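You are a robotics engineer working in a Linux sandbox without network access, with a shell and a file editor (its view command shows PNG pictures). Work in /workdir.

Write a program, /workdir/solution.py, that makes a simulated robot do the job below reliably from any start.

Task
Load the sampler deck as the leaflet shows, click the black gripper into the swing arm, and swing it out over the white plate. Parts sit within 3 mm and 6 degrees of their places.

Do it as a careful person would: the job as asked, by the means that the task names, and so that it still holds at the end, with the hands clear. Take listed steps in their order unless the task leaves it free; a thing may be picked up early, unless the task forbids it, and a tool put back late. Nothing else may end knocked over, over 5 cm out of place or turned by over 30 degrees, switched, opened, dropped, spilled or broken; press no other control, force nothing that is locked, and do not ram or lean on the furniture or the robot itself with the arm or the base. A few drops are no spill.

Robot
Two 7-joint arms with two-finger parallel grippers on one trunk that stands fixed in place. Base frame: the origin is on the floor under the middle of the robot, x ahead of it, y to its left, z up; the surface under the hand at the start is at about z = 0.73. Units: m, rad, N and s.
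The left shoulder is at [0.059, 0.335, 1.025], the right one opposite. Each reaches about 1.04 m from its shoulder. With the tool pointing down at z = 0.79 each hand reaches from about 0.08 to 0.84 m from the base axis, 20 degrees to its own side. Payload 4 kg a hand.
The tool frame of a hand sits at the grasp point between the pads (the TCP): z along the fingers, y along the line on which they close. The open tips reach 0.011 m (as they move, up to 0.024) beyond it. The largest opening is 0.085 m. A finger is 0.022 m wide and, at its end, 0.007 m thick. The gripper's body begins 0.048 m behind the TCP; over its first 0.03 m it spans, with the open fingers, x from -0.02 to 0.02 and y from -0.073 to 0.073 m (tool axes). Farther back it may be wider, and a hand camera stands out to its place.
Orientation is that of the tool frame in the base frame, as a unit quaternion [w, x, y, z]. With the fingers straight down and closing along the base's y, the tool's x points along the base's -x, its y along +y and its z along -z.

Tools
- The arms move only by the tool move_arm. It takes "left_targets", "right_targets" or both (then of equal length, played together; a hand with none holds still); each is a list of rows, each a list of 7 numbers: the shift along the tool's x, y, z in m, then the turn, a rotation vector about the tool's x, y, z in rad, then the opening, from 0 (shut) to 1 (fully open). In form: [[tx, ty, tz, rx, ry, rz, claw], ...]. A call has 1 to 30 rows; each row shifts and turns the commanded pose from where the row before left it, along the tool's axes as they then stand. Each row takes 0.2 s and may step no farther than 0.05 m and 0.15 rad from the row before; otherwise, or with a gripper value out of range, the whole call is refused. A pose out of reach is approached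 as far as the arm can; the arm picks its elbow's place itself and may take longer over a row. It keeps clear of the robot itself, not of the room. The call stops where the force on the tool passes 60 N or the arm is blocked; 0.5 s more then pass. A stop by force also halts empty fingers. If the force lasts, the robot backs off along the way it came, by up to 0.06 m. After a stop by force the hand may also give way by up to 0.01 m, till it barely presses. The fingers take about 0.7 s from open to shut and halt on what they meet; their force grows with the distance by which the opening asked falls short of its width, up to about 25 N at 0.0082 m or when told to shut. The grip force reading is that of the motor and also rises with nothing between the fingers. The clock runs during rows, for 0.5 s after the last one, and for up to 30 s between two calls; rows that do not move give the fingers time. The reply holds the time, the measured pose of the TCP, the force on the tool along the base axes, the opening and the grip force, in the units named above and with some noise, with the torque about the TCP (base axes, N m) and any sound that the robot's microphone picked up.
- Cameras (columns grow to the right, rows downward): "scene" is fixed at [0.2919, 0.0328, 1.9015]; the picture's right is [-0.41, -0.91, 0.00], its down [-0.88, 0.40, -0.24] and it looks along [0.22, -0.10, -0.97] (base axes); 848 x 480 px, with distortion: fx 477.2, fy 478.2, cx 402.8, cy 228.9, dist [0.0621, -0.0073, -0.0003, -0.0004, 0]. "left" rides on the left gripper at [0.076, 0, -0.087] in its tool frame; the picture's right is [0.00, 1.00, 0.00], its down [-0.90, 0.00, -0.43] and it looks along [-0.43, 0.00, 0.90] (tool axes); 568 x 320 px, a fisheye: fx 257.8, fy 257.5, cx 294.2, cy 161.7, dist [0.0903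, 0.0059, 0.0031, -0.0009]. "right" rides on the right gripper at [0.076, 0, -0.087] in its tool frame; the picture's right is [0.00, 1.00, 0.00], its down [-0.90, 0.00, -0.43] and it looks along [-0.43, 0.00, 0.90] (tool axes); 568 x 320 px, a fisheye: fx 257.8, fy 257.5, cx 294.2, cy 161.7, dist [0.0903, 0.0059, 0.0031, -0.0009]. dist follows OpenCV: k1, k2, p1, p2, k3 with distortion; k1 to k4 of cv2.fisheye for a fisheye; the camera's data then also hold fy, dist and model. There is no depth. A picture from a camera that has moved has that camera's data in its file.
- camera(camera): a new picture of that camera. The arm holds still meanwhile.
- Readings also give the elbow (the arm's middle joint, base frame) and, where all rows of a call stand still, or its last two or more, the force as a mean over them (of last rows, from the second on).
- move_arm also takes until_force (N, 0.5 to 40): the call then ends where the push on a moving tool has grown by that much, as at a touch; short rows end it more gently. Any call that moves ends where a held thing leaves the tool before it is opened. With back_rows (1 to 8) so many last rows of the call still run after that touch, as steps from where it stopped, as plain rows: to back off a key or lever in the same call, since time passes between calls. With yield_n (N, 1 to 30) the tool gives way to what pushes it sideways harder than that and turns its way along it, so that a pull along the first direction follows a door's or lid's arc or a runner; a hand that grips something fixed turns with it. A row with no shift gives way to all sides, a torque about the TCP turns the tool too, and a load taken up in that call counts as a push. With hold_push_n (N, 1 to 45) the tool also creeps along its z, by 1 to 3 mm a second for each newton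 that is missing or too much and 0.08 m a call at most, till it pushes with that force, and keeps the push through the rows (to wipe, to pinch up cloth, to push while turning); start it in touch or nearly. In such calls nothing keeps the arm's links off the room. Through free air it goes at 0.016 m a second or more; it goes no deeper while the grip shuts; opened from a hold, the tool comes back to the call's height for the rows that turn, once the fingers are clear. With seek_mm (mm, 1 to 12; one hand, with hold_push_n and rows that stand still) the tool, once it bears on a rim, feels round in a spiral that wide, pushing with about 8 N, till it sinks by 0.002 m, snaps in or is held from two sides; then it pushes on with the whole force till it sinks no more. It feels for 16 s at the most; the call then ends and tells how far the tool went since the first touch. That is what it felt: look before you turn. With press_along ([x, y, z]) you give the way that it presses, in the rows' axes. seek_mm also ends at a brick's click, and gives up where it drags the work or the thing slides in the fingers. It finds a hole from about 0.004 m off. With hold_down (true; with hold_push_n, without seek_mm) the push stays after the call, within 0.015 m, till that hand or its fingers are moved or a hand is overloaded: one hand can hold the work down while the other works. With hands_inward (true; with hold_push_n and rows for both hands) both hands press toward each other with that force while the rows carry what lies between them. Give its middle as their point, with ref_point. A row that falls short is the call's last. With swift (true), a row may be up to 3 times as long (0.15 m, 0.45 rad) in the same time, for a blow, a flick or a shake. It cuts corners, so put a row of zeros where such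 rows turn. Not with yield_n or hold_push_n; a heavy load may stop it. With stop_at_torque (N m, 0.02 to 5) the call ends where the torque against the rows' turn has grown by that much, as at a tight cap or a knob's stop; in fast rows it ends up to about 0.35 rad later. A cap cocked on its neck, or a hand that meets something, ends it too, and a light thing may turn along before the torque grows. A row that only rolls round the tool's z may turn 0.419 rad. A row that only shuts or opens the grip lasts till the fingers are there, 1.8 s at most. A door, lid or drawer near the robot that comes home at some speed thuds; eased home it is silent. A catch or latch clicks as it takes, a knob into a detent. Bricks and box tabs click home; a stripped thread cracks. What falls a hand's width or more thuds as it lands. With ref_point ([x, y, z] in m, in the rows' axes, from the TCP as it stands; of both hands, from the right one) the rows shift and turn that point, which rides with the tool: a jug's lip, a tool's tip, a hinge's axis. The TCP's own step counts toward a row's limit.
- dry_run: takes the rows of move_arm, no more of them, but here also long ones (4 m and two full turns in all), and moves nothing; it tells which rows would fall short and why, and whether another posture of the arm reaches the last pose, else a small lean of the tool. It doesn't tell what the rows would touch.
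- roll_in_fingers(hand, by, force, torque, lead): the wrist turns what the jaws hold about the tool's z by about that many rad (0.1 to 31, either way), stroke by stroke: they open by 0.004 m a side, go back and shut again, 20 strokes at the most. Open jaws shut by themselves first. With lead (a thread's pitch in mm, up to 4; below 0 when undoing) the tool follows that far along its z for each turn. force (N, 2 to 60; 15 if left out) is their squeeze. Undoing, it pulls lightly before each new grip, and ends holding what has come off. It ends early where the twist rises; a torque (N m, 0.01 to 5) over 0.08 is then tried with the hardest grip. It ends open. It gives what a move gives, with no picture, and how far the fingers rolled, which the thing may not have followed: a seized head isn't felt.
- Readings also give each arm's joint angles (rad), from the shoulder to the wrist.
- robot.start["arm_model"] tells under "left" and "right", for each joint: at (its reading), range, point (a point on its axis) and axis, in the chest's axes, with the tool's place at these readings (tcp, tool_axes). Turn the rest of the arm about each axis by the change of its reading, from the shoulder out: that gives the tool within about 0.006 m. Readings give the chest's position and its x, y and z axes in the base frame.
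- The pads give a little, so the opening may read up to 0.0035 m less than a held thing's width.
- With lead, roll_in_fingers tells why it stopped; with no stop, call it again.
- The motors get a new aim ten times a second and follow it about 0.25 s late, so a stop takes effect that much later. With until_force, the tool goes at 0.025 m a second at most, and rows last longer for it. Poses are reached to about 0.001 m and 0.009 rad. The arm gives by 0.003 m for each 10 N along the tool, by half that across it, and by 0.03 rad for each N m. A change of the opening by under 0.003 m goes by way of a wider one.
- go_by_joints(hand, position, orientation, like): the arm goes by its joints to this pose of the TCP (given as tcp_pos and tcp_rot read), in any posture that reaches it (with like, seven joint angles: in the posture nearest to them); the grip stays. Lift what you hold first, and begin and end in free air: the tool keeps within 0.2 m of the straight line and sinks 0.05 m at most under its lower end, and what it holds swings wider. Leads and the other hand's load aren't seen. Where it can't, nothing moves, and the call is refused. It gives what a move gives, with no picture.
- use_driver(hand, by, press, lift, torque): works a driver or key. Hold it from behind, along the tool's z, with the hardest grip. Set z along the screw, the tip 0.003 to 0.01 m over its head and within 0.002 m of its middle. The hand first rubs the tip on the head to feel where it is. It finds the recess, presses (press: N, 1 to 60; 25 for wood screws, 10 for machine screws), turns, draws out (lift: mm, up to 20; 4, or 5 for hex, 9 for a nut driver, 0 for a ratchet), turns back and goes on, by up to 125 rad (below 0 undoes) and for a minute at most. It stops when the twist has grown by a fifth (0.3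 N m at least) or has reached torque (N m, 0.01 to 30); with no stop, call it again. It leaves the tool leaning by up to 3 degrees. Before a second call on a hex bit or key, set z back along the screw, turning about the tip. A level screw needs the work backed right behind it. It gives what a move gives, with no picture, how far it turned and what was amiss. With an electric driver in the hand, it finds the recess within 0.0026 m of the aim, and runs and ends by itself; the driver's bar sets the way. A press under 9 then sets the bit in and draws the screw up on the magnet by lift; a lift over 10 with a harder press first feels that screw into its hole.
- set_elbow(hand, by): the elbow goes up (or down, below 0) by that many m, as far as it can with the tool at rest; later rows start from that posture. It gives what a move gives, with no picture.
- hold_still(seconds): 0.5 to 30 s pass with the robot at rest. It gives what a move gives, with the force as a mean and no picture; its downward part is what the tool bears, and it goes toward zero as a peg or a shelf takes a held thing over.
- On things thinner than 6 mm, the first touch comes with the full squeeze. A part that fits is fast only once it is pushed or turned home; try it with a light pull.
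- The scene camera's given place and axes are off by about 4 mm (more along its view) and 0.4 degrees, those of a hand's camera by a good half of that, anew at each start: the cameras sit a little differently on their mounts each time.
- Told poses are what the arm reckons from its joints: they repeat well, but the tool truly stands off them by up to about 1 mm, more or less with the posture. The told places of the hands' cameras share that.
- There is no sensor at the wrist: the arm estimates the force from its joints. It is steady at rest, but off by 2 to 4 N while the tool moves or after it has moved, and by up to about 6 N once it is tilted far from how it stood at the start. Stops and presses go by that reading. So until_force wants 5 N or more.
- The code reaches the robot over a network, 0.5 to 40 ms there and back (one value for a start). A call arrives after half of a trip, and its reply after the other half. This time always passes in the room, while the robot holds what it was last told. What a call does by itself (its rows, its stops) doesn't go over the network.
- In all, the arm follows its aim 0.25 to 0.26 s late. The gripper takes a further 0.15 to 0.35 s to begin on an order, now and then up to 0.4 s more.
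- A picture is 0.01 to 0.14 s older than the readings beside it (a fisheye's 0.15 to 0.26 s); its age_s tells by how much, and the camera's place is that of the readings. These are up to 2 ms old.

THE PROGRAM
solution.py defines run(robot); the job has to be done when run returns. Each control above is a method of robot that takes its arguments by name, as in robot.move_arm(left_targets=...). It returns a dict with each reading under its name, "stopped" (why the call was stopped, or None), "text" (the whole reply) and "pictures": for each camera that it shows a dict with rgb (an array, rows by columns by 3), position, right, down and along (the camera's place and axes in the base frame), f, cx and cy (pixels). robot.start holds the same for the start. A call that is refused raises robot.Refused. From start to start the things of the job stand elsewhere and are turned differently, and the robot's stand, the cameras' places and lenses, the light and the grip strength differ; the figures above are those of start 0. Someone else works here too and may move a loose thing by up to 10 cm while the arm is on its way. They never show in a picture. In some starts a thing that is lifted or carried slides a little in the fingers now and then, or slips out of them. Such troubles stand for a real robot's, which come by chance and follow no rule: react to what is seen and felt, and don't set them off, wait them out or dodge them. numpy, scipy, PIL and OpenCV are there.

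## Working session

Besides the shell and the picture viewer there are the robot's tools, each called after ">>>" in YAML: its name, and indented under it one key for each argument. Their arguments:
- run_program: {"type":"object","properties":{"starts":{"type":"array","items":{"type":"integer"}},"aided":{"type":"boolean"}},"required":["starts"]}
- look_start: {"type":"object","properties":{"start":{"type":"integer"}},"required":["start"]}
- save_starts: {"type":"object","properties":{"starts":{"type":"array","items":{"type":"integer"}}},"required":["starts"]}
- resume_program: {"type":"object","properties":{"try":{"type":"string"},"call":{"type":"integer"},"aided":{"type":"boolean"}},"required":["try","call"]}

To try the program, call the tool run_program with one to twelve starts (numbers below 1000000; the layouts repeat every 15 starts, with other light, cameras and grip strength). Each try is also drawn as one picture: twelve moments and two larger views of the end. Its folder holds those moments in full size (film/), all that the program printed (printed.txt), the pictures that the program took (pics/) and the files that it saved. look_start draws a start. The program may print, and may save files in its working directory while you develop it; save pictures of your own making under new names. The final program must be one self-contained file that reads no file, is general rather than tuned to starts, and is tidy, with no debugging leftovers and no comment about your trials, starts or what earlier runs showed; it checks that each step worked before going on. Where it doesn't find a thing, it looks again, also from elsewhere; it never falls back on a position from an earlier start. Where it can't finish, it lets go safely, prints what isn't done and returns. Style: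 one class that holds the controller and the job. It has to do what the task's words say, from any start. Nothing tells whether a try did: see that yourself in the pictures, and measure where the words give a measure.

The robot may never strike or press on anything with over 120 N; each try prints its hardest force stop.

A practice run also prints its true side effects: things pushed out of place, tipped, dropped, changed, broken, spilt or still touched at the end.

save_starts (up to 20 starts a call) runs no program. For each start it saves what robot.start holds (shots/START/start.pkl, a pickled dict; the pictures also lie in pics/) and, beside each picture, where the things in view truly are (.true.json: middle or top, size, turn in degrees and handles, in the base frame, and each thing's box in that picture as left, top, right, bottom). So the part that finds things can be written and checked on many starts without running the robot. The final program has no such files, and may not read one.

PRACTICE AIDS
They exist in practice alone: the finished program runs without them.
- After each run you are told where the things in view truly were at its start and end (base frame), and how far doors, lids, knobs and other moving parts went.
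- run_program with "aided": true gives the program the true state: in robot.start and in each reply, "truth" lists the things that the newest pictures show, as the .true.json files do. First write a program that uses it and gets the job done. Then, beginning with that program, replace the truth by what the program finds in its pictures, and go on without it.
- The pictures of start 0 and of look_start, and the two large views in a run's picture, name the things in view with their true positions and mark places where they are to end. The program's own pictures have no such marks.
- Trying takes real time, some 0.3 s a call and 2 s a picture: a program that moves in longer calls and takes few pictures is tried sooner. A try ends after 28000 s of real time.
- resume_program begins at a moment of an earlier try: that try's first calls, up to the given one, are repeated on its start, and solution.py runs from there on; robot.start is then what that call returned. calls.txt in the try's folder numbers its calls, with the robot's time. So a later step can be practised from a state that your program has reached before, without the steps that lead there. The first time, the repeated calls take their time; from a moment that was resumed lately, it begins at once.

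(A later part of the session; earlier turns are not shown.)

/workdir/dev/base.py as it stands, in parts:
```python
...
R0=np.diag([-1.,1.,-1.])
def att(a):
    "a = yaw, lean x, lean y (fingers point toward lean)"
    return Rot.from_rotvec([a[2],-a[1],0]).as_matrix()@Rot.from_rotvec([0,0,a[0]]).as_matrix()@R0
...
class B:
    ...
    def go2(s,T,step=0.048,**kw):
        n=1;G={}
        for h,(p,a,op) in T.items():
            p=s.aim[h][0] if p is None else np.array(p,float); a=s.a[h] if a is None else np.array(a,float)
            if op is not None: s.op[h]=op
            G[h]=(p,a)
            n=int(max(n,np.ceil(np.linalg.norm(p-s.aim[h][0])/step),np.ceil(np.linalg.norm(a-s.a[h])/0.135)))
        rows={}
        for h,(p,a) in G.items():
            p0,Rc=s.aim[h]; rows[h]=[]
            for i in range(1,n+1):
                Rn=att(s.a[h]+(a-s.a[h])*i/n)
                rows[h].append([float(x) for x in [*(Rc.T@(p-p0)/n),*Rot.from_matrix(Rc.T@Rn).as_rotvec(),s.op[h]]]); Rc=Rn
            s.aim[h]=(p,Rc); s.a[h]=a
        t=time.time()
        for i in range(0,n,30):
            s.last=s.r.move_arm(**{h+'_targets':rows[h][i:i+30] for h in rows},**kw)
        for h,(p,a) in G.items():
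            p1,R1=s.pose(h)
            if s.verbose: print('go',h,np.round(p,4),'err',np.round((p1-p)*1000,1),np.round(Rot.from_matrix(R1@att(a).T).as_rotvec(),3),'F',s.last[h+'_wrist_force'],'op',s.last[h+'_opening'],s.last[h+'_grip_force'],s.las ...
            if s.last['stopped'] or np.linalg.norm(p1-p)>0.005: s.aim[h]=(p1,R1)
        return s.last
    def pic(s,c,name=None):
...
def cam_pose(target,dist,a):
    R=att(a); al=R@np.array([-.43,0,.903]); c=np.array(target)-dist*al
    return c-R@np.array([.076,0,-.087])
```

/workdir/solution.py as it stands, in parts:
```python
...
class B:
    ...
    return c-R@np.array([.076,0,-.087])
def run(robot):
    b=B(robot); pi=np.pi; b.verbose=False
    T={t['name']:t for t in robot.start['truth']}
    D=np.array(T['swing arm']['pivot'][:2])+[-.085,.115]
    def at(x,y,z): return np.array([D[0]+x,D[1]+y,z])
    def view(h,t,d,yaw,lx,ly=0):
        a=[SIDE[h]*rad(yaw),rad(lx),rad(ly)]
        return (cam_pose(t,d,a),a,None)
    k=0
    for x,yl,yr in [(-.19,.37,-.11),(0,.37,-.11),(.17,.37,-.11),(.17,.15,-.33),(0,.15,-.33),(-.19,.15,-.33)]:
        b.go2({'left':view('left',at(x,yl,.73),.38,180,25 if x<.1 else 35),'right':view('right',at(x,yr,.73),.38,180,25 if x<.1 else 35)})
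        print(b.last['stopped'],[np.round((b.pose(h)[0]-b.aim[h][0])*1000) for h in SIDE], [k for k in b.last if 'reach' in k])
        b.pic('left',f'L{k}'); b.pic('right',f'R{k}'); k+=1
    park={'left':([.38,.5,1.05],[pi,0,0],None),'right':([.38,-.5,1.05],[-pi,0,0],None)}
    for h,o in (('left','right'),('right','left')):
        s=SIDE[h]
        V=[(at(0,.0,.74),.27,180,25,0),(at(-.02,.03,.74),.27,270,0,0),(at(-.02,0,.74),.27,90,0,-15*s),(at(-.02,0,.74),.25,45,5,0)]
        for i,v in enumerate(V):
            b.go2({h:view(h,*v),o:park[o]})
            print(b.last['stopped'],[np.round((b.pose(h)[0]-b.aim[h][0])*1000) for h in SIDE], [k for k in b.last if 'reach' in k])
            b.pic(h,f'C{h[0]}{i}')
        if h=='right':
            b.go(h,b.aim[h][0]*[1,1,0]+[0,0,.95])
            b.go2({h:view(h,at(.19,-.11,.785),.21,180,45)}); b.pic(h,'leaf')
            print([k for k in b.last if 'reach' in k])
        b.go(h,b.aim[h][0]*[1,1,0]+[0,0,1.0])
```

View /workdir/v/a.png

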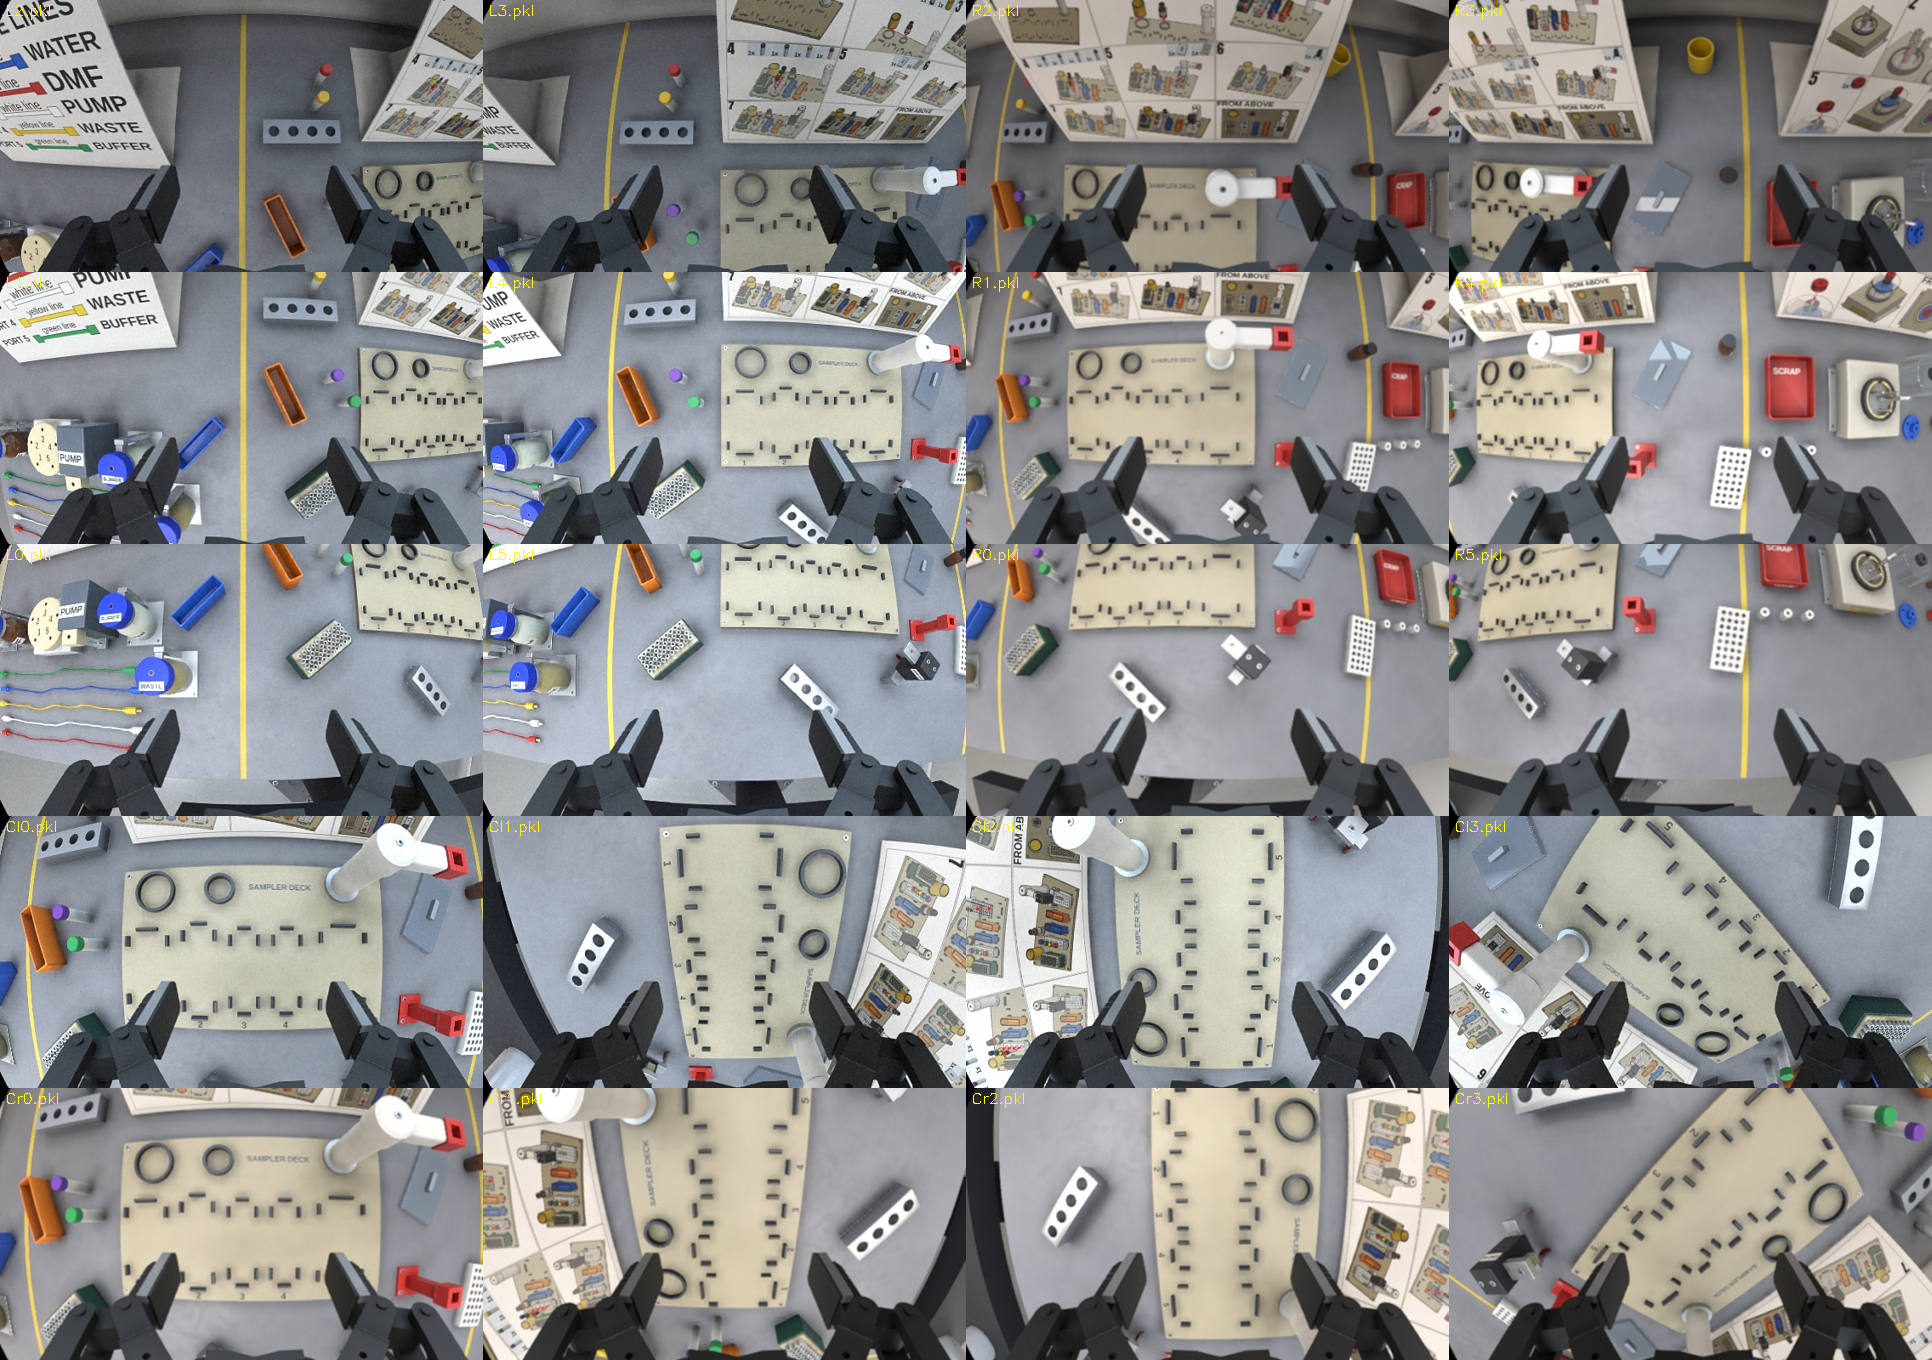

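View /workdir/v/b.png

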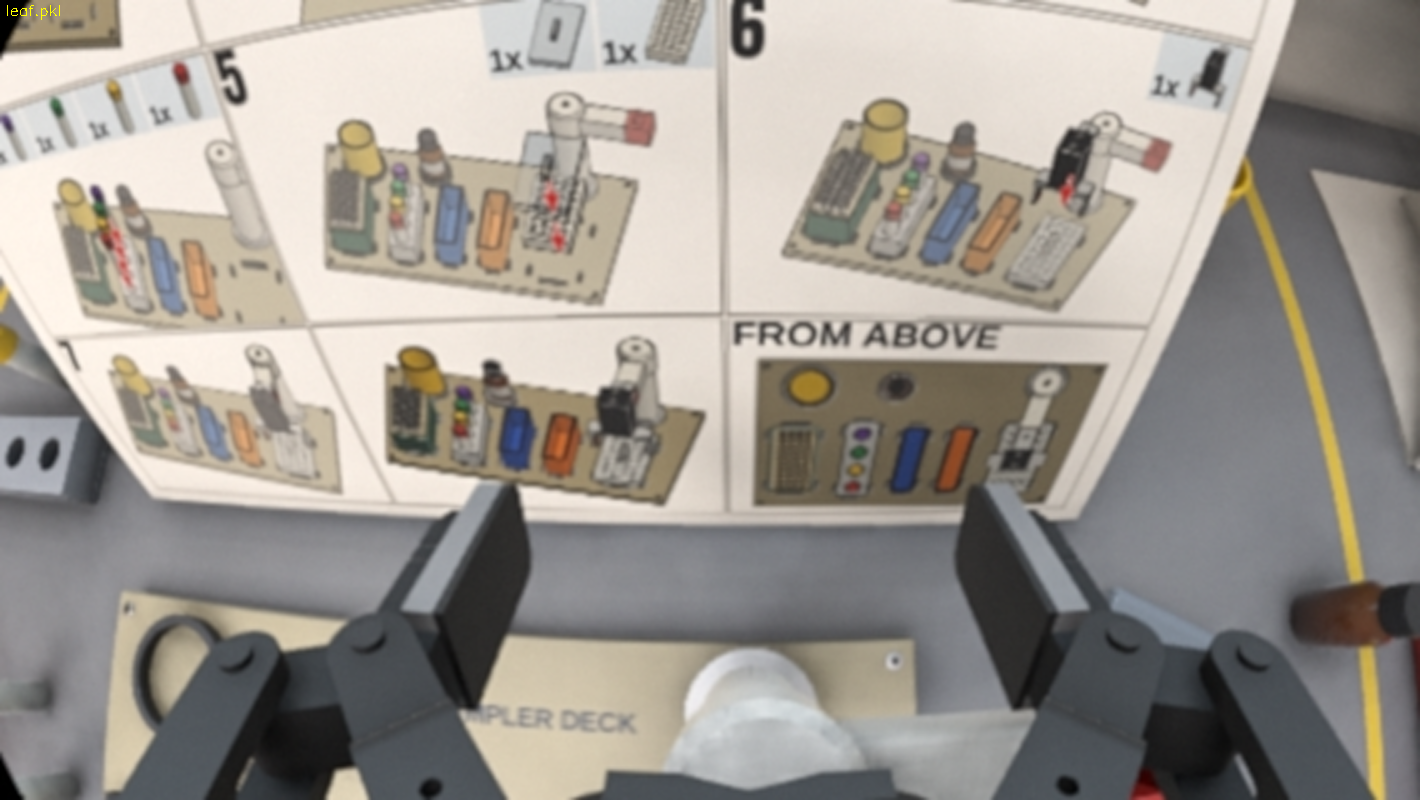

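```bash
cd /workdir; python3 - <<'E'
s=open('dev/base.py').read()
s=s.replace("s.aim[h]=(p1,R1)\n","s.aim[h]=(p1,R1); s.a[h]=att_of(R1,s.a[h][0])\n")
s=s.replace("SIDE=","""def att_of(R,near):
    z=R[:,2]; t=np.arccos(np.clip(-z[2],-1,1)); l=z[:2]/max(np.hypot(*z[:2]),1e-9)*t
    Y=Rot.from_rotvec([l[1],-l[0],0]).as_matrix().T@R@R0; y=np.arctan2(Y[1,0],Y[0,0])
    return np.array([near+(y-near+np.pi)%(2*np.pi)-np.pi,*l])
SIDE=""",1)
open('dev/base.py','w').write(s)
t=open('solution.py').read(); t=t[t.index('def run(robot)'):]
t=t.replace("return (cam_pose(t,d,a),a,None)","""p=cam_pose(t,d,a); S=np.array([.059,.335*SIDE[h],1.025])
        while np.linalg.norm(p-.31*att(a)[:,2]-S)>.715: p[:2]-=.005*(p-S)[:2]/np.linalg.norm((p-S)[:2])
        return (p,a,None)""").replace("at(.19,-.11,.785),.21,180,45","at(.19,-.11,.785),.27,180,45").replace("print(b.last['stopped'],","(b.last['stopped'],").replace("print([k","([k")
open('solution.py','w').write(s+t)
E
```

```text
(no output)
```

>>> run_program:
  starts: [1,2,3,4,5,6,7]
  aided: true

```text
start 1: the program ran to its end; ended at 53 s after 39 calls; force stops 0; side effects: none; picture: runs/007_start1/film.png
truly, at the start (base frame, m): tip rack middle [0.568, 0.345, 0.757], turned -164.0 degrees; tube block middle [0.638, 0.2, 0.745], turned 90.0 degrees; blue trough middle [0.66, 0.336, 0.751], turned -174.0 degrees; orange trough middle [0.391, 0.046, 0.751], turned 6.0 degrees; assay plate middle [0.667, -0.288, 0.739], turned -89.0 degrees; plate cover middle [0.428, -0.356, 0.741], turned 142.0 degrees; dye vial middle [0.445, -0.114, 0.761], turned 0.0 degrees; waste cup middle [0.786, -0.314, 0.757], turned -100.0 degrees; red cryo tube middle [0.732, 0.382, 0.762], turned 159.0 degrees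; yellow cryo tube middle [0.829, 0.224, 0.762], turned -14.0 degrees; green cryo tube middle [0.716, -0.073, 0.762], turned 163.0 degrees; purple cryo tube middle [0.716, 0.092, 0.762], turned -14.0 degrees; plate gripper middle [0.349, -0.14, 0.782], turned -140.0 degrees; swing arm middle [0.655, -0.15, 0.849], turned to 0.0 degrees (shut 0.0, open 90.0); cryo tube stand middle [0.74, 0.275, 0.742], turned -90.0 degrees; blue fitting middle [0.361, 0.568, 0.736], turned 0.0 degrees
truly, at the end (base frame, m): tip rack middle [0.568, 0.345, 0.757], turned -164.0 degrees; tube block middle [0.638, 0.2, 0.745], turned 90.0 degrees; blue trough middle [0.66, 0.336, 0.751], turned -174.0 degrees; orange trough middle [0.391, 0.046, 0.751], turned 6.0 degrees; assay plate middle [0.667, -0.288, 0.739], turned -89.0 degrees; plate cover middle [0.428, -0.356, 0.741], turned 142.0 degrees; dye vial middle [0.445, -0.114, 0.761], turned 0.0 degrees; waste cup middle [0.786, -0.314, 0.757], turned -100.0 degrees; red cryo tube middle [0.732, 0.382, 0.762], turned 159.0 degrees; yellow cryo tube middle [0.829, 0.224, 0.762], turned -14.0 degrees; green cryo tube middle [0.716, -0.073, 0.762], turned 163.0 degrees; purple cryo tube middle [0.716, 0.092, 0.762], turned -14.0 degrees; plate gripper middle [0.349, -0.14, 0.782], turned -140.0 degrees; swing arm middle [0.655, -0.15, 0.849], turned to 0.0 degrees (shut 0.0, open 90.0); deck leaflet middle [0.848, -0.022, 0.863], turned -90.0 degrees; blue fitting middle [0.361, 0.568, 0.736], turned 0.0 degrees
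truly, parts that move: swing arm turns from 0 (shut) to 90 (open) degrees: 0 at the start, 0 to 0 on the way, 0 at the end

start 2: the program ran to its end; ended at 53 s after 39 calls; force stops 0; side effects: none; picture: runs/007_start2/film.png
truly, at the start (base frame, m): tip rack middle [0.372, -0.026, 0.757], turned -58.0 degrees; tube block middle [0.45, 0.284, 0.745], turned -14.0 degrees; blue trough middle [0.624, 0.201, 0.751], turned 94.0 degrees; orange trough middle [0.359, 0.107, 0.751], turned 99.0 degrees; assay plate middle [0.569, -0.402, 0.739], turned -155.0 degrees; plate cover middle [0.717, -0.366, 0.741], turned 117.0 degrees; dye vial middle [0.601, -0.27, 0.761], turned -124.0 degrees; waste cup middle [0.878, -0.356, 0.757], turned -150.0 degrees; red cryo tube middle [0.619, 0.263, 0.762], turned -170.0 degrees; yellow cryo tube middle [0.669, 0.288, 0.762], turned 115.0 degrees; green cryo tube middle [0.797, 0.355, 0.762], turned -89.0 degrees; purple cryo tube middle [0.447, 0.149, 0.762], turned 66.0 degrees; plate gripper middle [0.468, -0.243, 0.782], turned -142.0 degrees; swing arm middle [0.655, -0.2, 0.849], turned to 0.0 degrees (shut 0.0, open 90.0)
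truly, at the end (base frame, m): tip rack middle [0.372, -0.026, 0.757], turned -58.0 degrees; tube block middle [0.45, 0.284, 0.745], turned -14.0 degrees; blue trough middle [0.624, 0.201, 0.751], turned 94.0 degrees; orange trough middle [0.359, 0.107, 0.751], turned 99.0 degrees; assay plate middle [0.569, -0.402, 0.739], turned -155.0 degrees; plate cover middle [0.717, -0.366, 0.741], turned 117.0 degrees; dye vial middle [0.601, -0.27, 0.761], turned -124.0 degrees; waste cup middle [0.878, -0.356, 0.757], turned -150.0 degrees; red cryo tube middle [0.619, 0.263, 0.762], turned -170.0 degrees; yellow cryo tube middle [0.669, 0.288, 0.762], turned 115.0 degrees; green cryo tube middle [0.797, 0.355, 0.762], turned -89.0 degrees; purple cryo tube middle [0.447, 0.149, 0.762], turned 66.0 degrees; plate gripper middle [0.468, -0.243, 0.782], turned -142.0 degrees; swing arm middle [0.655, -0.2, 0.849], turned to 0.0 degrees (shut 0.0, open 90.0); deck leaflet middle [0.844, -0.068, 0.863], turned -90.0 degrees; blue fitting middle [0.361, 0.518, 0.736], turned 0.0 degrees
truly, parts that move: swing arm turns from 0 (shut) to 90 (open) degrees: 0 at the start, 0 to 0 on the way, 0 at the end

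start 3: the program ran to its end; ended at 52 s after 39 calls; force stops 0; side effects: none; picture: runs/007_start3/film.png
truly, at the start (base frame, m): tip rack middle [0.593, 0.283, 0.757], turned 85.0 degrees; tube block middle [0.651, 0.162, 0.745], turned 85.0 degrees; blue trough middle [0.429, 0.201, 0.751], turned 178.0 degrees; orange trough middle [0.699, 0.284, 0.751], turned -148.0 degrees; assay plate middle [0.632, -0.296, 0.739], turned -106.0 degrees; plate cover middle [0.822, -0.362, 0.741], turned -64.0 degrees; dye vial middle [0.645, -0.416, 0.761], turned -13.0 degrees; waste cup middle [0.836, -0.457, 0.757], turned 95.0 degrees; red cryo tube middle [0.457, 0.339, 0.762], turned 52.0 degrees; yellow cryo tube middle [0.93, 0.173, 0.762], turned -180.0 degrees; green cryo tube middle [0.435, 0.094, 0.762], turned 50.0 degrees; purple cryo tube middle [0.51, 0.319, 0.762], turned 100.0 degrees; plate gripper middle [0.428, -0.054, 0.782], turned -101.0 degrees; swing arm middle [0.705, -0.2, 0.849], turned to 0.0 degrees (shut 0.0, open 90.0); cryo tube stand middle [0.79, 0.225, 0.742], turned -90.0 degrees; roller middle [0.545, -0.501, 0.742], turned -90.0 degrees
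truly, at the end (base frame, m): tip rack middle [0.593, 0.283, 0.757], turned 85.0 degrees; tube block middle [0.651, 0.162, 0.745], turned 85.0 degrees; blue trough middle [0.429, 0.201, 0.751], turned 178.0 degrees; orange trough middle [0.699, 0.284, 0.751], turned -148.0 degrees; assay plate middle [0.632, -0.296, 0.739], turned -106.0 degrees; plate cover middle [0.822, -0.362, 0.741], turned -64.0 degrees; dye vial middle [0.645, -0.416, 0.761], turned -13.0 degrees; waste cup middle [0.836, -0.457, 0.757], turned 95.0 degrees; red cryo tube middle [0.457, 0.339, 0.762], turned 52.0 degrees; green cryo tube middle [0.435, 0.094, 0.762], turned 50.0 degrees; purple cryo tube middle [0.51, 0.319, 0.762], turned 100.0 degrees; plate gripper middle [0.428, -0.054, 0.782], turned -101.0 degrees; swing arm middle [0.705, -0.2, 0.849], turned to 0.0 degrees (shut 0.0, open 90.0); deck leaflet middle [0.894, -0.068, 0.863], turned -90.0 degrees; yellow fitting middle [0.374, 0.53, 0.736], turned 0.0 degrees; white fitting middle [0.337, 0.518, 0.736], turned 0.0 degrees
truly, parts that move: swing arm turns from 0 (shut) to 90 (open) degrees: 0 at the start, 0 to 0 on the way, 0 at the end

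start 4: the program ran to its end; ended at 54 s after 39 calls; force stops 0; side effects: none; picture: runs/007_start4/film.png
truly, at the start (base frame, m): tip rack middle [0.595, 0.398, 0.757], turned 5.0 degrees; tube block middle [0.439, 0.052, 0.745], turned 104.0 degrees; blue trough middle [0.762, 0.142, 0.751], turned -171.0 degrees; orange trough middle [0.451, 0.257, 0.751], turned -169.0 degrees; assay plate middle [0.723, -0.374, 0.739], turned -148.0 degrees; plate cover middle [0.672, -0.257, 0.741], turned -85.0 degrees; dye vial middle [0.597, -0.333, 0.761], turned 6.0 degrees; waste cup middle [0.831, -0.305, 0.757], turned 79.0 degrees; red cryo tube middle [0.64, 0.207, 0.762], turned -97.0 degrees; yellow cryo tube middle [0.722, 0.388, 0.762], turned 88.0 degrees; green cryo tube middle [0.669, 0.333, 0.762], turned -142.0 degrees; purple cryo tube middle [0.882, 0.226, 0.762], turned -64.0 degrees; plate gripper middle [0.494, -0.353, 0.782], turned -146.0 degrees; swing arm middle [0.705, -0.15, 0.849], turned to 0.0 degrees (shut 0.0, open 90.0); cryo tube stand middle [0.79, 0.275, 0.742], turned -90.0 degrees; roller middle [0.545, -0.451, 0.742], turned -90.0 degrees
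truly, at the end (base frame, m): tip rack middle [0.595, 0.398, 0.757], turned 5.0 degrees; tube block middle [0.439, 0.052, 0.745], turned 104.0 degrees; blue trough middle [0.762, 0.142, 0.751], turned -171.0 degrees; orange trough middle [0.451, 0.257, 0.751], turned -169.0 degrees; assay plate middle [0.723, -0.374, 0.739], turned -148.0 degrees; plate cover middle [0.672, -0.257, 0.741], turned -85.0 degrees; dye vial middle [0.597, -0.333, 0.761], turned 6.0 degrees; waste cup middle [0.831, -0.305, 0.757], turned 79.0 degrees; red cryo tube middle [0.64, 0.207, 0.762], turned -97.0 degrees; yellow cryo tube middle [0.722, 0.388, 0.762], turned 88.0 degrees; green cryo tube middle [0.669, 0.333, 0.762], turned -142.0 degrees; purple cryo tube middle [0.882, 0.226, 0.762], turned -64.0 degrees; plate gripper middle [0.494, -0.353, 0.782], turned -146.0 degrees; swing arm middle [0.705, -0.15, 0.849], turned to 0.0 degrees (shut 0.0, open 90.0); deck leaflet middle [0.897, -0.028, 0.863], turned -90.0 degrees; blue fitting middle [0.411, 0.568, 0.736], turned 0.0 degrees
truly, parts that move: swing arm turns from 0 (shut) to 90 (open) degrees: 0 at the start, 0 to 0 on the way, 0 at the end

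start 5: the program ran to its end; ended at 54 s after 39 calls; force stops 0; side effects: none; picture: runs/007_start5/film.png
truly, at the start (base frame, m): tip rack middle [0.329, 0.205, 0.757], turned -30.0 degrees; tube block middle [0.557, 0.385, 0.745], turned 80.0 degrees; blue trough middle [0.646, 0.537, 0.751], turned -68.0 degrees; orange trough middle [0.669, 0.384, 0.751], turned -32.0 degrees; assay plate middle [0.85, -0.167, 0.739], turned 113.0 degrees; plate cover middle [0.55, -0.149, 0.741], turned -70.0 degrees; dye vial middle [0.799, -0.274, 0.761], turned 116.0 degrees; waste cup middle [0.674, -0.073, 0.757], turned -152.0 degrees; red cryo tube middle [0.796, 0.442, 0.762], turned 164.0 degrees; yellow cryo tube middle [0.714, 0.247, 0.762], turned -15.0 degrees; green cryo tube middle [0.722, 0.081, 0.762], turned 169.0 degrees; purple cryo tube middle [0.791, 0.574, 0.762], turned -152.0 degrees; plate gripper middle [0.346, 0.085, 0.782], turned 137.0 degrees; swing arm middle [0.655, 0.0, 0.849], turned to 0.0 degrees (shut 0.0, open 90.0); cryo tube stand middle [0.74, 0.425, 0.742], turned -90.0 degrees; deck leaflet middle [0.858, 0.115, 0.863], turned -94.0 degrees
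truly, at the end (base frame, m): tip rack middle [0.329, 0.205, 0.757], turned -30.0 degrees; tube block middle [0.557, 0.385, 0.745], turned 80.0 degrees; blue trough middle [0.646, 0.537, 0.751], turned -68.0 degrees; orange trough middle [0.669, 0.384, 0.751], turned -32.0 degrees; assay plate middle [0.85, -0.167, 0.739], turned 113.0 degrees; plate cover middle [0.55, -0.149, 0.741], turned -70.0 degrees; dye vial middle [0.799, -0.274, 0.761], turned 116.0 degrees; waste cup middle [0.674, -0.073, 0.757], turned -152.0 degrees; red cryo tube middle [0.796, 0.442, 0.762], turned 164.0 degrees; yellow cryo tube middle [0.714, 0.247, 0.762], turned -15.0 degrees; green cryo tube middle [0.722, 0.081, 0.762], turned 169.0 degrees; purple cryo tube middle [0.791, 0.574, 0.762], turned -152.0 degrees; plate gripper middle [0.346, 0.085, 0.782], turned 137.0 degrees; swing arm middle [0.655, 0.0, 0.849], turned to 0.0 degrees (shut 0.0, open 90.0); deck leaflet middle [0.858, 0.115, 0.863], turned -94.0 degrees; blue fitting middle [0.361, 0.718, 0.736], turned 0.0 degrees
truly, parts that move: swing arm turns from 0 (shut) to 90 (open) degrees: 0 at the start, 0 to 0 on the way, 0 at the end

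start 6: the program ran to its end; ended at 53 s after 39 calls; force stops 0; side effects: none; picture: runs/007_start6/film.png
truly, at the start (base frame, m): tip rack middle [0.403, 0.0, 0.757], turned 79.0 degrees; tube block middle [0.41, 0.23, 0.745], turned 6.0 degrees; blue trough middle [0.434, 0.093, 0.751], turned 121.0 degrees; orange trough middle [0.633, 0.258, 0.751], turned -83.0 degrees; assay plate middle [0.652, -0.386, 0.739], turned -109.0 degrees; plate cover middle [0.652, -0.237, 0.741], turned -85.0 degrees; dye vial middle [0.653, -0.309, 0.761], turned 12.0 degrees; waste cup middle [0.804, -0.403, 0.757], turned 176.0 degrees; red cryo tube middle [0.721, 0.342, 0.762], turned -141.0 degrees; yellow cryo tube middle [0.532, 0.276, 0.762], turned -15.0 degrees; green cryo tube middle [0.867, 0.154, 0.762], turned 20.0 degrees; purple cryo tube middle [0.666, 0.175, 0.762], turned 116.0 degrees; plate gripper middle [0.403, -0.19, 0.782], turned 55.0 degrees; swing arm middle [0.705, -0.15, 0.849], turned to 0.0 degrees (shut 0.0, open 90.0); roller middle [0.545, -0.451, 0.742], turned -90.0 degrees
truly, at the end (base frame, m): tip rack middle [0.403, 0.0, 0.757], turned 79.0 degrees; tube block middle [0.41, 0.23, 0.745], turned 6.0 degrees; blue trough middle [0.434, 0.093, 0.751], turned 121.0 degrees; orange trough middle [0.633, 0.258, 0.751], turned -83.0 degrees; assay plate middle [0.652, -0.386, 0.739], turned -109.0 degrees; plate cover middle [0.652, -0.237, 0.741], turned -85.0 degrees; dye vial middle [0.653, -0.309, 0.761], turned 12.0 degrees; waste cup middle [0.804, -0.403, 0.757], turned 176.0 degrees; red cryo tube middle [0.721, 0.342, 0.762], turned -141.0 degrees; yellow cryo tube middle [0.532, 0.276, 0.762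], turned -15.0 degrees; green cryo tube middle [0.867, 0.154, 0.762], turned 20.0 degrees; purple cryo tube middle [0.666, 0.175, 0.762], turned 116.0 degrees; plate gripper middle [0.403, -0.19, 0.782], turned 55.0 degrees; swing arm middle [0.705, -0.15, 0.849], turned to 0.0 degrees (shut 0.0, open 90.0); deck leaflet middle [0.875, -0.11, 0.863], turned -97.0 degrees; blue fitting middle [0.411, 0.568, 0.736], turned 0.0 degrees
truly, parts that move: swing arm turns from 0 (shut) to 90 (open) degrees: 0 at the start, 0 to 0 on the way, 0 at the end

start 7: the program ran to its end; ended at 55 s after 39 calls; force stops 0; side effects: none; picture: runs/007_start7/film.png
truly, at the start (base frame, m): tip rack middle [0.455, 0.331, 0.757], turned -176.0 degrees; tube block middle [0.432, 0.156, 0.745], turned -11.0 degrees; blue trough middle [0.606, 0.302, 0.751], turned -99.0 degrees; orange trough middle [0.621, 0.399, 0.751], turned 117.0 degrees; assay plate middle [0.35, -0.29, 0.739], turned -45.0 degrees; plate cover middle [0.631, -0.243, 0.741], turned -85.0 degrees; dye vial middle [0.682, -0.407, 0.761], turned -31.0 degrees; waste cup middle [0.603, -0.401, 0.757], turned 96.0 degrees; red cryo tube middle [0.714, 0.127, 0.762], turned -174.0 degrees; yellow cryo tube middle [0.65, 0.214, 0.762], turned -110.0 degrees; green cryo tube middle [0.504, 0.215, 0.762], turned -125.0 degrees; purple cryo tube middle [0.605, 0.225, 0.762], turned 42.0 degrees; plate gripper middle [0.775, -0.324, 0.782], turned -151.0 degrees; swing arm middle [0.655, -0.15, 0.849], turned to 0.0 degrees (shut 0.0, open 90.0); cryo tube stand middle [0.74, 0.275, 0.742], turned -90.0 degrees; roller middle [0.495, -0.451, 0.742], turned -90.0 degrees
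truly, at the end (base frame, m): tip rack middle [0.455, 0.331, 0.757], turned -176.0 degrees; tube block middle [0.432, 0.156, 0.745], turned -11.0 degrees; blue trough middle [0.606, 0.302, 0.751], turned -99.0 degrees; orange trough middle [0.621, 0.399, 0.751], turned 117.0 degrees; assay plate middle [0.35, -0.29, 0.739], turned -45.0 degrees; plate cover middle [0.631, -0.243, 0.741], turned -85.0 degrees; dye vial middle [0.682, -0.407, 0.761], turned -31.0 degrees; waste cup middle [0.603, -0.401, 0.757], turned 96.0 degrees; red cryo tube middle [0.714, 0.127, 0.762], turned -174.0 degrees; yellow cryo tube middle [0.65, 0.214, 0.762], turned -110.0 degrees; green cryo tube middle [0.504, 0.215, 0.762], turned -125.0 degrees; purple cryo tube middle [0.605, 0.225, 0.762], turned 42.0 degrees; plate gripper middle [0.775, -0.324, 0.782], turned -151.0 degrees; swing arm middle [0.655, -0.15, 0.849], turned to 0.0 degrees (shut 0.0, open 90.0); deck leaflet middle [0.856, -0.036, 0.863], turned -93.0 degrees; blue fitting middle [0.361, 0.568, 0.736], turned 0.0 degrees
truly, parts that move: swing arm turns from 0 (shut) to 90 (open) degrees: 0 at the start, 0 to 0 on the way, 0 at the end
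```

>>> run_program:
  starts: [8,9,10,11,12,13,14]
  aided: true

```text
start 8: the program ran to its end; ended at 51 s after 39 calls; force stops 0; side effects: none; picture: runs/008_start8/film.png
truly, at the start (base frame, m): tip rack middle [0.723, 0.379, 0.757], turned -101.0 degrees; tube block middle [0.459, 0.171, 0.745], turned -7.0 degrees; blue trough middle [0.392, 0.007, 0.751], turned -113.0 degrees; orange trough middle [0.533, 0.298, 0.751], turned 147.0 degrees; assay plate middle [0.548, -0.398, 0.739], turned -119.0 degrees; plate cover middle [0.619, -0.292, 0.741], turned -79.0 degrees; dye vial middle [0.699, -0.377, 0.761], turned 149.0 degrees; waste cup middle [0.871, -0.341, 0.757], turned 152.0 degrees; red cryo tube middle [0.318, 0.218, 0.762], turned -137.0 degrees; yellow cryo tube middle [0.714, -0.081, 0.762], turned -178.0 degrees; green cryo tube middle [0.882, 0.231, 0.762], turned 98.0 degrees; purple cryo tube middle [0.651, 0.152, 0.762], turned 7.0 degrees; plate gripper middle [0.391, -0.169, 0.782], turned 36.0 degrees; swing arm middle [0.655, -0.2, 0.849], turned to 0.0 degrees (shut 0.0, open 90.0); deck leaflet middle [0.844, -0.068, 0.863], turned -90.0 degrees; roller middle [0.495, -0.501, 0.742], turned -90.0 degrees
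truly, at the end (base frame, m): tip rack middle [0.723, 0.379, 0.757], turned -101.0 degrees; tube block middle [0.459, 0.171, 0.745], turned -7.0 degrees; blue trough middle [0.392, 0.007, 0.751], turned -113.0 degrees; orange trough middle [0.533, 0.298, 0.751], turned 147.0 degrees; assay plate middle [0.548, -0.398, 0.739], turned -119.0 degrees; plate cover middle [0.619, -0.292, 0.741], turned -79.0 degrees; dye vial middle [0.699, -0.377, 0.761], turned 149.0 degrees; waste cup middle [0.871, -0.341, 0.757], turned 152.0 degrees; red cryo tube middle [0.318, 0.218, 0.762], turned -137.0 degrees; yellow cryo tube middle [0.714, -0.081, 0.762], turned -178.0 degrees; green cryo tube middle [0.882, 0.231, 0.762], turned 98.0 degrees; purple cryo tube middle [0.651, 0.152, 0.762], turned 7.0 degrees; plate gripper middle [0.391, -0.169, 0.782], turned 36.0 degrees; swing arm middle [0.655, -0.2, 0.849], turned to 0.0 degrees (shut 0.0, open 90.0); deck leaflet middle [0.844, -0.068, 0.863], turned -90.0 degrees; yellow fitting middle [0.324, 0.53, 0.736], turned 0.0 degrees
truly, parts that move: swing arm turns from 0 (shut) to 90 (open) degrees: 0 at the start, 0 to 0 on the way, 0 at the end

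start 9: the program ran to its end; ended at 52 s after 39 calls; force stops 0; side effects: none; picture: runs/008_start9/film.png
truly, at the start (base frame, m): tip rack middle [0.368, 0.121, 0.757], turned -71.0 degrees; tube block middle [0.616, 0.373, 0.745], turned 177.0 degrees; blue trough middle [0.448, 0.299, 0.751], turned 19.0 degrees; orange trough middle [0.786, 0.457, 0.751], turned 138.0 degrees; assay plate middle [0.583, -0.295, 0.739], turned -74.0 degrees; plate cover middle [0.647, -0.199, 0.741], turned -85.0 degrees; dye vial middle [0.367, -0.298, 0.761], turned 27.0 degrees; waste cup middle [0.824, -0.259, 0.757], turned -82.0 degrees; red cryo tube middle [0.696, 0.14, 0.762], turned 127.0 degrees; yellow cryo tube middle [0.528, 0.281, 0.762], turned 143.0 degrees; green cryo tube middle [0.859, 0.286, 0.762], turned 169.0 degrees; purple cryo tube middle [0.634, 0.233, 0.762], turned 41.0 degrees; plate gripper middle [0.38, -0.122, 0.782], turned -73.0 degrees; swing arm middle [0.655, -0.1, 0.849], turned to 0.0 degrees (shut 0.0, open 90.0); cryo tube stand middle [0.74, 0.325, 0.742], turned -90.0 degrees; roller middle [0.495, -0.401, 0.742], turned -90.0 degrees
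truly, at the end (base frame, m): tip rack middle [0.368, 0.121, 0.757], turned -71.0 degrees; tube block middle [0.616, 0.373, 0.745], turned 177.0 degrees; blue trough middle [0.448, 0.299, 0.751], turned 19.0 degrees; orange trough middle [0.786, 0.457, 0.751], turned 138.0 degrees; assay plate middle [0.583, -0.295, 0.739], turned -74.0 degrees; plate cover middle [0.647, -0.199, 0.741], turned -85.0 degrees; dye vial middle [0.367, -0.298, 0.761], turned 27.0 degrees; waste cup middle [0.824, -0.259, 0.757], turned -82.0 degrees; red cryo tube middle [0.696, 0.14, 0.762], turned 127.0 degrees; yellow cryo tube middle [0.528, 0.281, 0.762], turned 143.0 degrees; green cryo tube middle [0.859, 0.286, 0.762], turned 169.0 degrees; purple cryo tube middle [0.634, 0.233, 0.762], turned 41.0 degrees; plate gripper middle [0.38, -0.122, 0.782], turned -73.0 degrees; swing arm middle [0.655, -0.1, 0.849], turned to 0.0 degrees (shut 0.0, open 90.0); deck leaflet middle [0.844, 0.007, 0.863], turned -92.0 degrees; blue fitting middle [0.361, 0.618, 0.736], turned 0.0 degrees
truly, parts that move: swing arm turns from 0 (shut) to 90 (open) degrees: 0 at the start, 0 to 0 on the way, 0 at the end

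start 10: the program ran to its end; ended at 54 s after 39 calls; force stops 0; side effects: none; picture: runs/008_start10/film.png
truly, at the start (base frame, m): tip rack middle [0.5, 0.181, 0.757], turned 40.0 degrees; tube block middle [0.407, -0.03, 0.745], turned -2.0 degrees; blue trough middle [0.752, 0.263, 0.751], turned 89.0 degrees; orange trough middle [0.603, 0.103, 0.751], turned -178.0 degrees; assay plate middle [0.752, -0.493, 0.739], turned -105.0 degrees; plate cover middle [0.901, -0.474, 0.741], turned 10.0 degrees; dye vial middle [0.521, -0.49, 0.761], turned -151.0 degrees; waste cup middle [0.689, -0.39, 0.757], turned -14.0 degrees; red cryo tube middle [0.479, -0.062, 0.762], turned -52.0 degrees; yellow cryo tube middle [0.965, 0.161, 0.762], turned -171.0 degrees; green cryo tube middle [0.717, 0.204, 0.762], turned -75.0 degrees; purple cryo tube middle [0.759, 0.154, 0.762], turned 122.0 degrees; plate gripper middle [0.47, -0.143, 0.782], turned 105.0 degrees; swing arm middle [0.755, -0.3, 0.849], turned to 0.0 degrees (shut 0.0, open 90.0); blue fitting middle [0.461, 0.418, 0.736], turned 0.0 degrees; white fitting middle [0.387, 0.418, 0.736], turned 0.0 degrees
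truly, at the end (base frame, m): tip rack middle [0.5, 0.181, 0.757], turned 40.0 degrees; tube block middle [0.407, -0.03, 0.745], turned -2.0 degrees; blue trough middle [0.752, 0.263, 0.751], turned 89.0 degrees; orange trough middle [0.603, 0.103, 0.751], turned -178.0 degrees; assay plate middle [0.752, -0.493, 0.739], turned -105.0 degrees; plate cover middle [0.901, -0.474, 0.741], turned 10.0 degrees; waste cup middle [0.689, -0.39, 0.757], turned -14.0 degrees; red cryo tube middle [0.479, -0.062, 0.762], turned -52.0 degrees; yellow cryo tube middle [0.965, 0.161, 0.762], turned -171.0 degrees; green cryo tube middle [0.717, 0.204, 0.762], turned -75.0 degrees; purple cryo tube middle [0.759, 0.154, 0.762], turned 122.0 degrees; plate gripper middle [0.47, -0.143, 0.782], turned 105.0 degrees; swing arm middle [0.755, -0.3, 0.849], turned to 0.0 degrees (shut 0.0, open 90.0); deck leaflet middle [0.944, -0.168, 0.863], turned -90.0 degrees; red fitting middle [0.35, 0.43, 0.736], turned 0.0 degrees; yellow fitting middle [0.424, 0.43, 0.736], turned 0.0 degrees
truly, parts that move: swing arm turns from 0 (shut) to 90 (open) degrees: 0 at the start, 0 to 0 on the way, 0 at the end

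start 11: the program ran to its end; ended at 51 s after 39 calls; force stops 0; side effects: none; picture: runs/008_start11/film.png
truly, at the start (base frame, m): tip rack middle [0.623, 0.186, 0.757], turned -41.0 degrees; tube block middle [0.491, 0.151, 0.745], turned -87.0 degrees; blue trough middle [0.291, -0.05, 0.751], turned 1.0 degrees; orange trough middle [0.551, 0.321, 0.751], turned -99.0 degrees; assay plate middle [0.393, -0.173, 0.739], turned -6.0 degrees; plate cover middle [0.567, -0.372, 0.741], turned -96.0 degrees; dye vial middle [0.871, -0.454, 0.761], turned -68.0 degrees; waste cup middle [0.746, -0.533, 0.757], turned 160.0 degrees; red cryo tube middle [0.813, 0.17, 0.762], turned 152.0 degrees; yellow cryo tube middle [0.708, -0.101, 0.762], turned -106.0 degrees; green cryo tube middle [0.806, 0.247, 0.762], turned -3.0 degrees; purple cryo tube middle [0.714, -0.051, 0.762], turned -123.0 degrees; plate gripper middle [0.646, -0.461, 0.782], turned -94.0 degrees; swing arm middle [0.655, -0.25, 0.849], turned to 0.0 degrees (shut 0.0, open 90.0)
truly, at the end (base frame, m): tip rack middle [0.623, 0.186, 0.757], turned -41.0 degrees; tube block middle [0.491, 0.151, 0.745], turned -87.0 degrees; blue trough middle [0.291, -0.05, 0.751], turned 1.0 degrees; orange trough middle [0.551, 0.321, 0.751], turned -99.0 degrees; assay plate middle [0.393, -0.173, 0.739], turned -6.0 degrees; plate cover middle [0.567, -0.372, 0.741], turned -96.0 degrees; dye vial middle [0.871, -0.454, 0.761], turned -68.0 degrees; waste cup middle [0.746, -0.533, 0.757], turned 160.0 degrees; red cryo tube middle [0.813, 0.17, 0.762], turned 152.0 degrees; yellow cryo tube middle [0.708, -0.101, 0.762], turned -106.0 degrees; green cryo tube middle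 [0.806, 0.247, 0.762], turned -3.0 degrees; purple cryo tube middle [0.714, -0.051, 0.762], turned -123.0 degrees; plate gripper middle [0.646, -0.461, 0.782], turned -94.0 degrees; swing arm middle [0.655, -0.25, 0.849], turned to 0.0 degrees (shut 0.0, open 90.0); deck leaflet middle [0.851, -0.16, 0.863], turned -87.0 degrees; green fitting middle [0.398, 0.48, 0.736], turned 0.0 degrees
truly, parts that move: swing arm turns from 0 (shut) to 90 (open) degrees: 0 at the start, 0 to 0 on the way, 0 at the end

start 12: the program ran to its end; ended at 53 s after 39 calls; force stops 0; side effects: none; picture: runs/008_start12/film.png
truly, at the start (base frame, m): tip rack middle [0.37, 0.151, 0.757], turned 28.0 degrees; tube block middle [0.363, -0.05, 0.745], turned 38.0 degrees; blue trough middle [0.558, 0.055, 0.751], turned -93.0 degrees; orange trough middle [0.54, 0.221, 0.751], turned -108.0 degrees; assay plate middle [0.39, -0.263, 0.739], turned 110.0 degrees; plate cover middle [0.635, -0.412, 0.741], turned -97.0 degrees; dye vial middle [0.728, -0.292, 0.761], turned 32.0 degrees; waste cup middle [0.755, -0.524, 0.757], turned 32.0 degrees; red cryo tube middle [0.648, 0.221, 0.762], turned -179.0 degrees; yellow cryo tube middle [0.721, 0.269, 0.762], turned 141.0 degrees; green cryo tube middle [0.464, 0.111, 0.762], turned 174.0 degrees; purple cryo tube middle [0.681, 0.084, 0.762], turned 138.0 degrees; plate gripper middle [0.597, -0.518, 0.782], turned -139.0 degrees; swing arm middle [0.655, -0.3, 0.849], turned to 0.0 degrees (shut 0.0, open 90.0); roller middle [0.495, -0.601, 0.742], turned -90.0 degrees
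truly, at the end (base frame, m): tip rack middle [0.37, 0.151, 0.757], turned 28.0 degrees; tube block middle [0.363, -0.05, 0.745], turned 38.0 degrees; blue trough middle [0.558, 0.055, 0.751], turned -93.0 degrees; orange trough middle [0.54, 0.221, 0.751], turned -108.0 degrees; assay plate middle [0.39, -0.263, 0.739], turned 110.0 degrees; plate cover middle [0.635, -0.412, 0.741], turned -97.0 degrees; dye vial middle [0.728, -0.292, 0.761], turned 32.0 degrees; waste cup middle [0.755, -0.524, 0.757], turned 32.0 degrees; red cryo tube middle [0.648, 0.221, 0.762], turned -179.0 degrees; yellow cryo tube middle [0.721, 0.269, 0.762], turned 141.0 degrees; green cryo tube middle [0.464, 0.111, 0.762], turned 174.0 degrees; purple cryo tube middle [0.681, 0.084, 0.762], turned 138.0 degrees; plate gripper middle [0.597, -0.518, 0.782], turned -139.0 degrees; swing arm middle [0.655, -0.3, 0.849], turned to 0.0 degrees (shut 0.0, open 90.0); deck leaflet middle [0.869, -0.219, 0.863], turned -91.0 degrees; green fitting middle [0.398, 0.43, 0.736], turned 0.0 degrees
truly, parts that move: swing arm turns from 0 (shut) to 90 (open) degrees: 0 at the start, 0 to 0 on the way, 0 at the end

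start 13: the program ran to its end; ended at 53 s after 39 calls; force stops 0; side effects: none; picture: runs/008_start13/film.png
truly, at the start (base frame, m): tip rack middle [0.417, 0.267, 0.757], turned -141.0 degrees; tube block middle [0.373, -0.079, 0.745], turned -36.0 degrees; blue trough middle [0.393, 0.139, 0.751], turned 125.0 degrees; orange trough middle [0.742, 0.365, 0.751], turned 57.0 degrees; assay plate middle [0.386, -0.344, 0.739], turned 100.0 degrees; plate cover middle [0.568, -0.386, 0.741], turned -107.0 degrees; dye vial middle [0.552, -0.294, 0.761], turned -40.0 degrees; waste cup middle [0.835, -0.378, 0.757], turned -91.0 degrees; red cryo tube middle [0.594, 0.242, 0.762], turned 149.0 degrees; yellow cryo tube middle [0.545, 0.278, 0.762], turned 96.0 degrees; green cryo tube middle [0.55, 0.169, 0.762], turned 162.0 degrees; purple cryo tube middle [0.856, 0.217, 0.762], turned -124.0 degrees; plate gripper middle [0.46, -0.211, 0.782], turned 49.0 degrees; swing arm middle [0.655, -0.2, 0.849], turned to 0.0 degrees (shut 0.0, open 90.0)
truly, at the end (base frame, m): tip rack middle [0.417, 0.267, 0.757], turned -141.0 degrees; tube block middle [0.373, -0.079, 0.745], turned -36.0 degrees; blue trough middle [0.393, 0.139, 0.751], turned 125.0 degrees; orange trough middle [0.742, 0.365, 0.751], turned 57.0 degrees; assay plate middle [0.386, -0.344, 0.739], turned 100.0 degrees; plate cover middle [0.568, -0.386, 0.741], turned -107.0 degrees; dye vial middle [0.552, -0.294, 0.761], turned -40.0 degrees; waste cup middle [0.835, -0.378, 0.757], turned -91.0 degrees; red cryo tube middle [0.594, 0.242, 0.762], turned 149.0 degrees; yellow cryo tube middle [0.545, 0.278, 0.762], turned 96.0 degrees; green cryo tube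 middle [0.55, 0.169, 0.762], turned 162.0 degrees; purple cryo tube middle [0.856, 0.217, 0.762], turned -124.0 degrees; plate gripper middle [0.46, -0.211, 0.782], turned 49.0 degrees; swing arm middle [0.655, -0.2, 0.849], turned to 0.0 degrees (shut 0.0, open 90.0); deck leaflet middle [0.849, -0.078, 0.863], turned -85.0 degrees; blue fitting middle [0.361, 0.518, 0.736], turned 0.0 degrees
truly, parts that move: swing arm turns from 0 (shut) to 90 (open) degrees: 0 at the start, 0 to 0 on the way, 0 at the end

start 14: the program ran to its end; ended at 55 s after 39 calls; force stops 0; side effects: none; picture: runs/008_start14/film.png
truly, at the start (base frame, m): tip rack middle [0.543, 0.124, 0.757], turned 95.0 degrees; tube block middle [0.373, 0.007, 0.745], turned -169.0 degrees; blue trough middle [0.632, 0.287, 0.751], turned -122.0 degrees; orange trough middle [0.363, 0.232, 0.751], turned 74.0 degrees; assay plate middle [0.528, -0.501, 0.739], turned -137.0 degrees; plate cover middle [0.591, -0.39, 0.741], turned -86.0 degrees; dye vial middle [0.717, -0.313, 0.761], turned 160.0 degrees; waste cup middle [0.715, -0.496, 0.757], turned -168.0 degrees; red cryo tube middle [0.3, 0.031, 0.762], turned 140.0 degrees; yellow cryo tube middle [0.629, 0.15, 0.762], turned 3.0 degrees; green cryo tube middle [0.516, 0.222, 0.762], turned 167.0 degrees; purple cryo tube middle [0.439, -0.06, 0.762], turned -172.0 degrees; plate gripper middle [0.383, -0.147, 0.782], turned 109.0 degrees; swing arm middle [0.655, -0.3, 0.849], turned to 0.0 degrees (shut 0.0, open 90.0); cryo tube stand middle [0.74, 0.125, 0.742], turned -90.0 degrees; green fitting middle [0.398, 0.43, 0.736], turned 0.0 degrees
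truly, at the end (base frame, m): tip rack middle [0.543, 0.124, 0.757], turned 95.0 degrees; tube block middle [0.373, 0.007, 0.745], turned -169.0 degrees; blue trough middle [0.632, 0.287, 0.751], turned -122.0 degrees; orange trough middle [0.363, 0.232, 0.751], turned 74.0 degrees; assay plate middle [0.528, -0.501, 0.739], turned -137.0 degrees; plate cover middle [0.591, -0.39, 0.741], turned -86.0 degrees; dye vial middle [0.717, -0.313, 0.761], turned 160.0 degrees; waste cup middle [0.715, -0.496, 0.757], turned -168.0 degrees; red cryo tube middle [0.3, 0.031, 0.762], turned 140.0 degrees; yellow cryo tube middle [0.629, 0.15, 0.762], turned 3.0 degrees; green cryo tube middle [0.516, 0.222, 0.762], turned 167.0 degrees; purple cryo tube middle [0.439, -0.06, 0.762], turned -172.0 degrees; plate gripper middle [0.383, -0.147, 0.782], turned 109.0 degrees; swing arm middle [0.655, -0.3, 0.849], turned to 0.0 degrees (shut 0.0, open 90.0); deck leaflet middle [0.851, -0.18, 0.863], turned -91.0 degrees; green fitting middle [0.398, 0.43, 0.736], turned 0.0 degrees
truly, parts that move: swing arm turns from 0 (shut) to 90 (open) degrees: 0 at the start, 0 to 0 on the way, 0 at the end
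```

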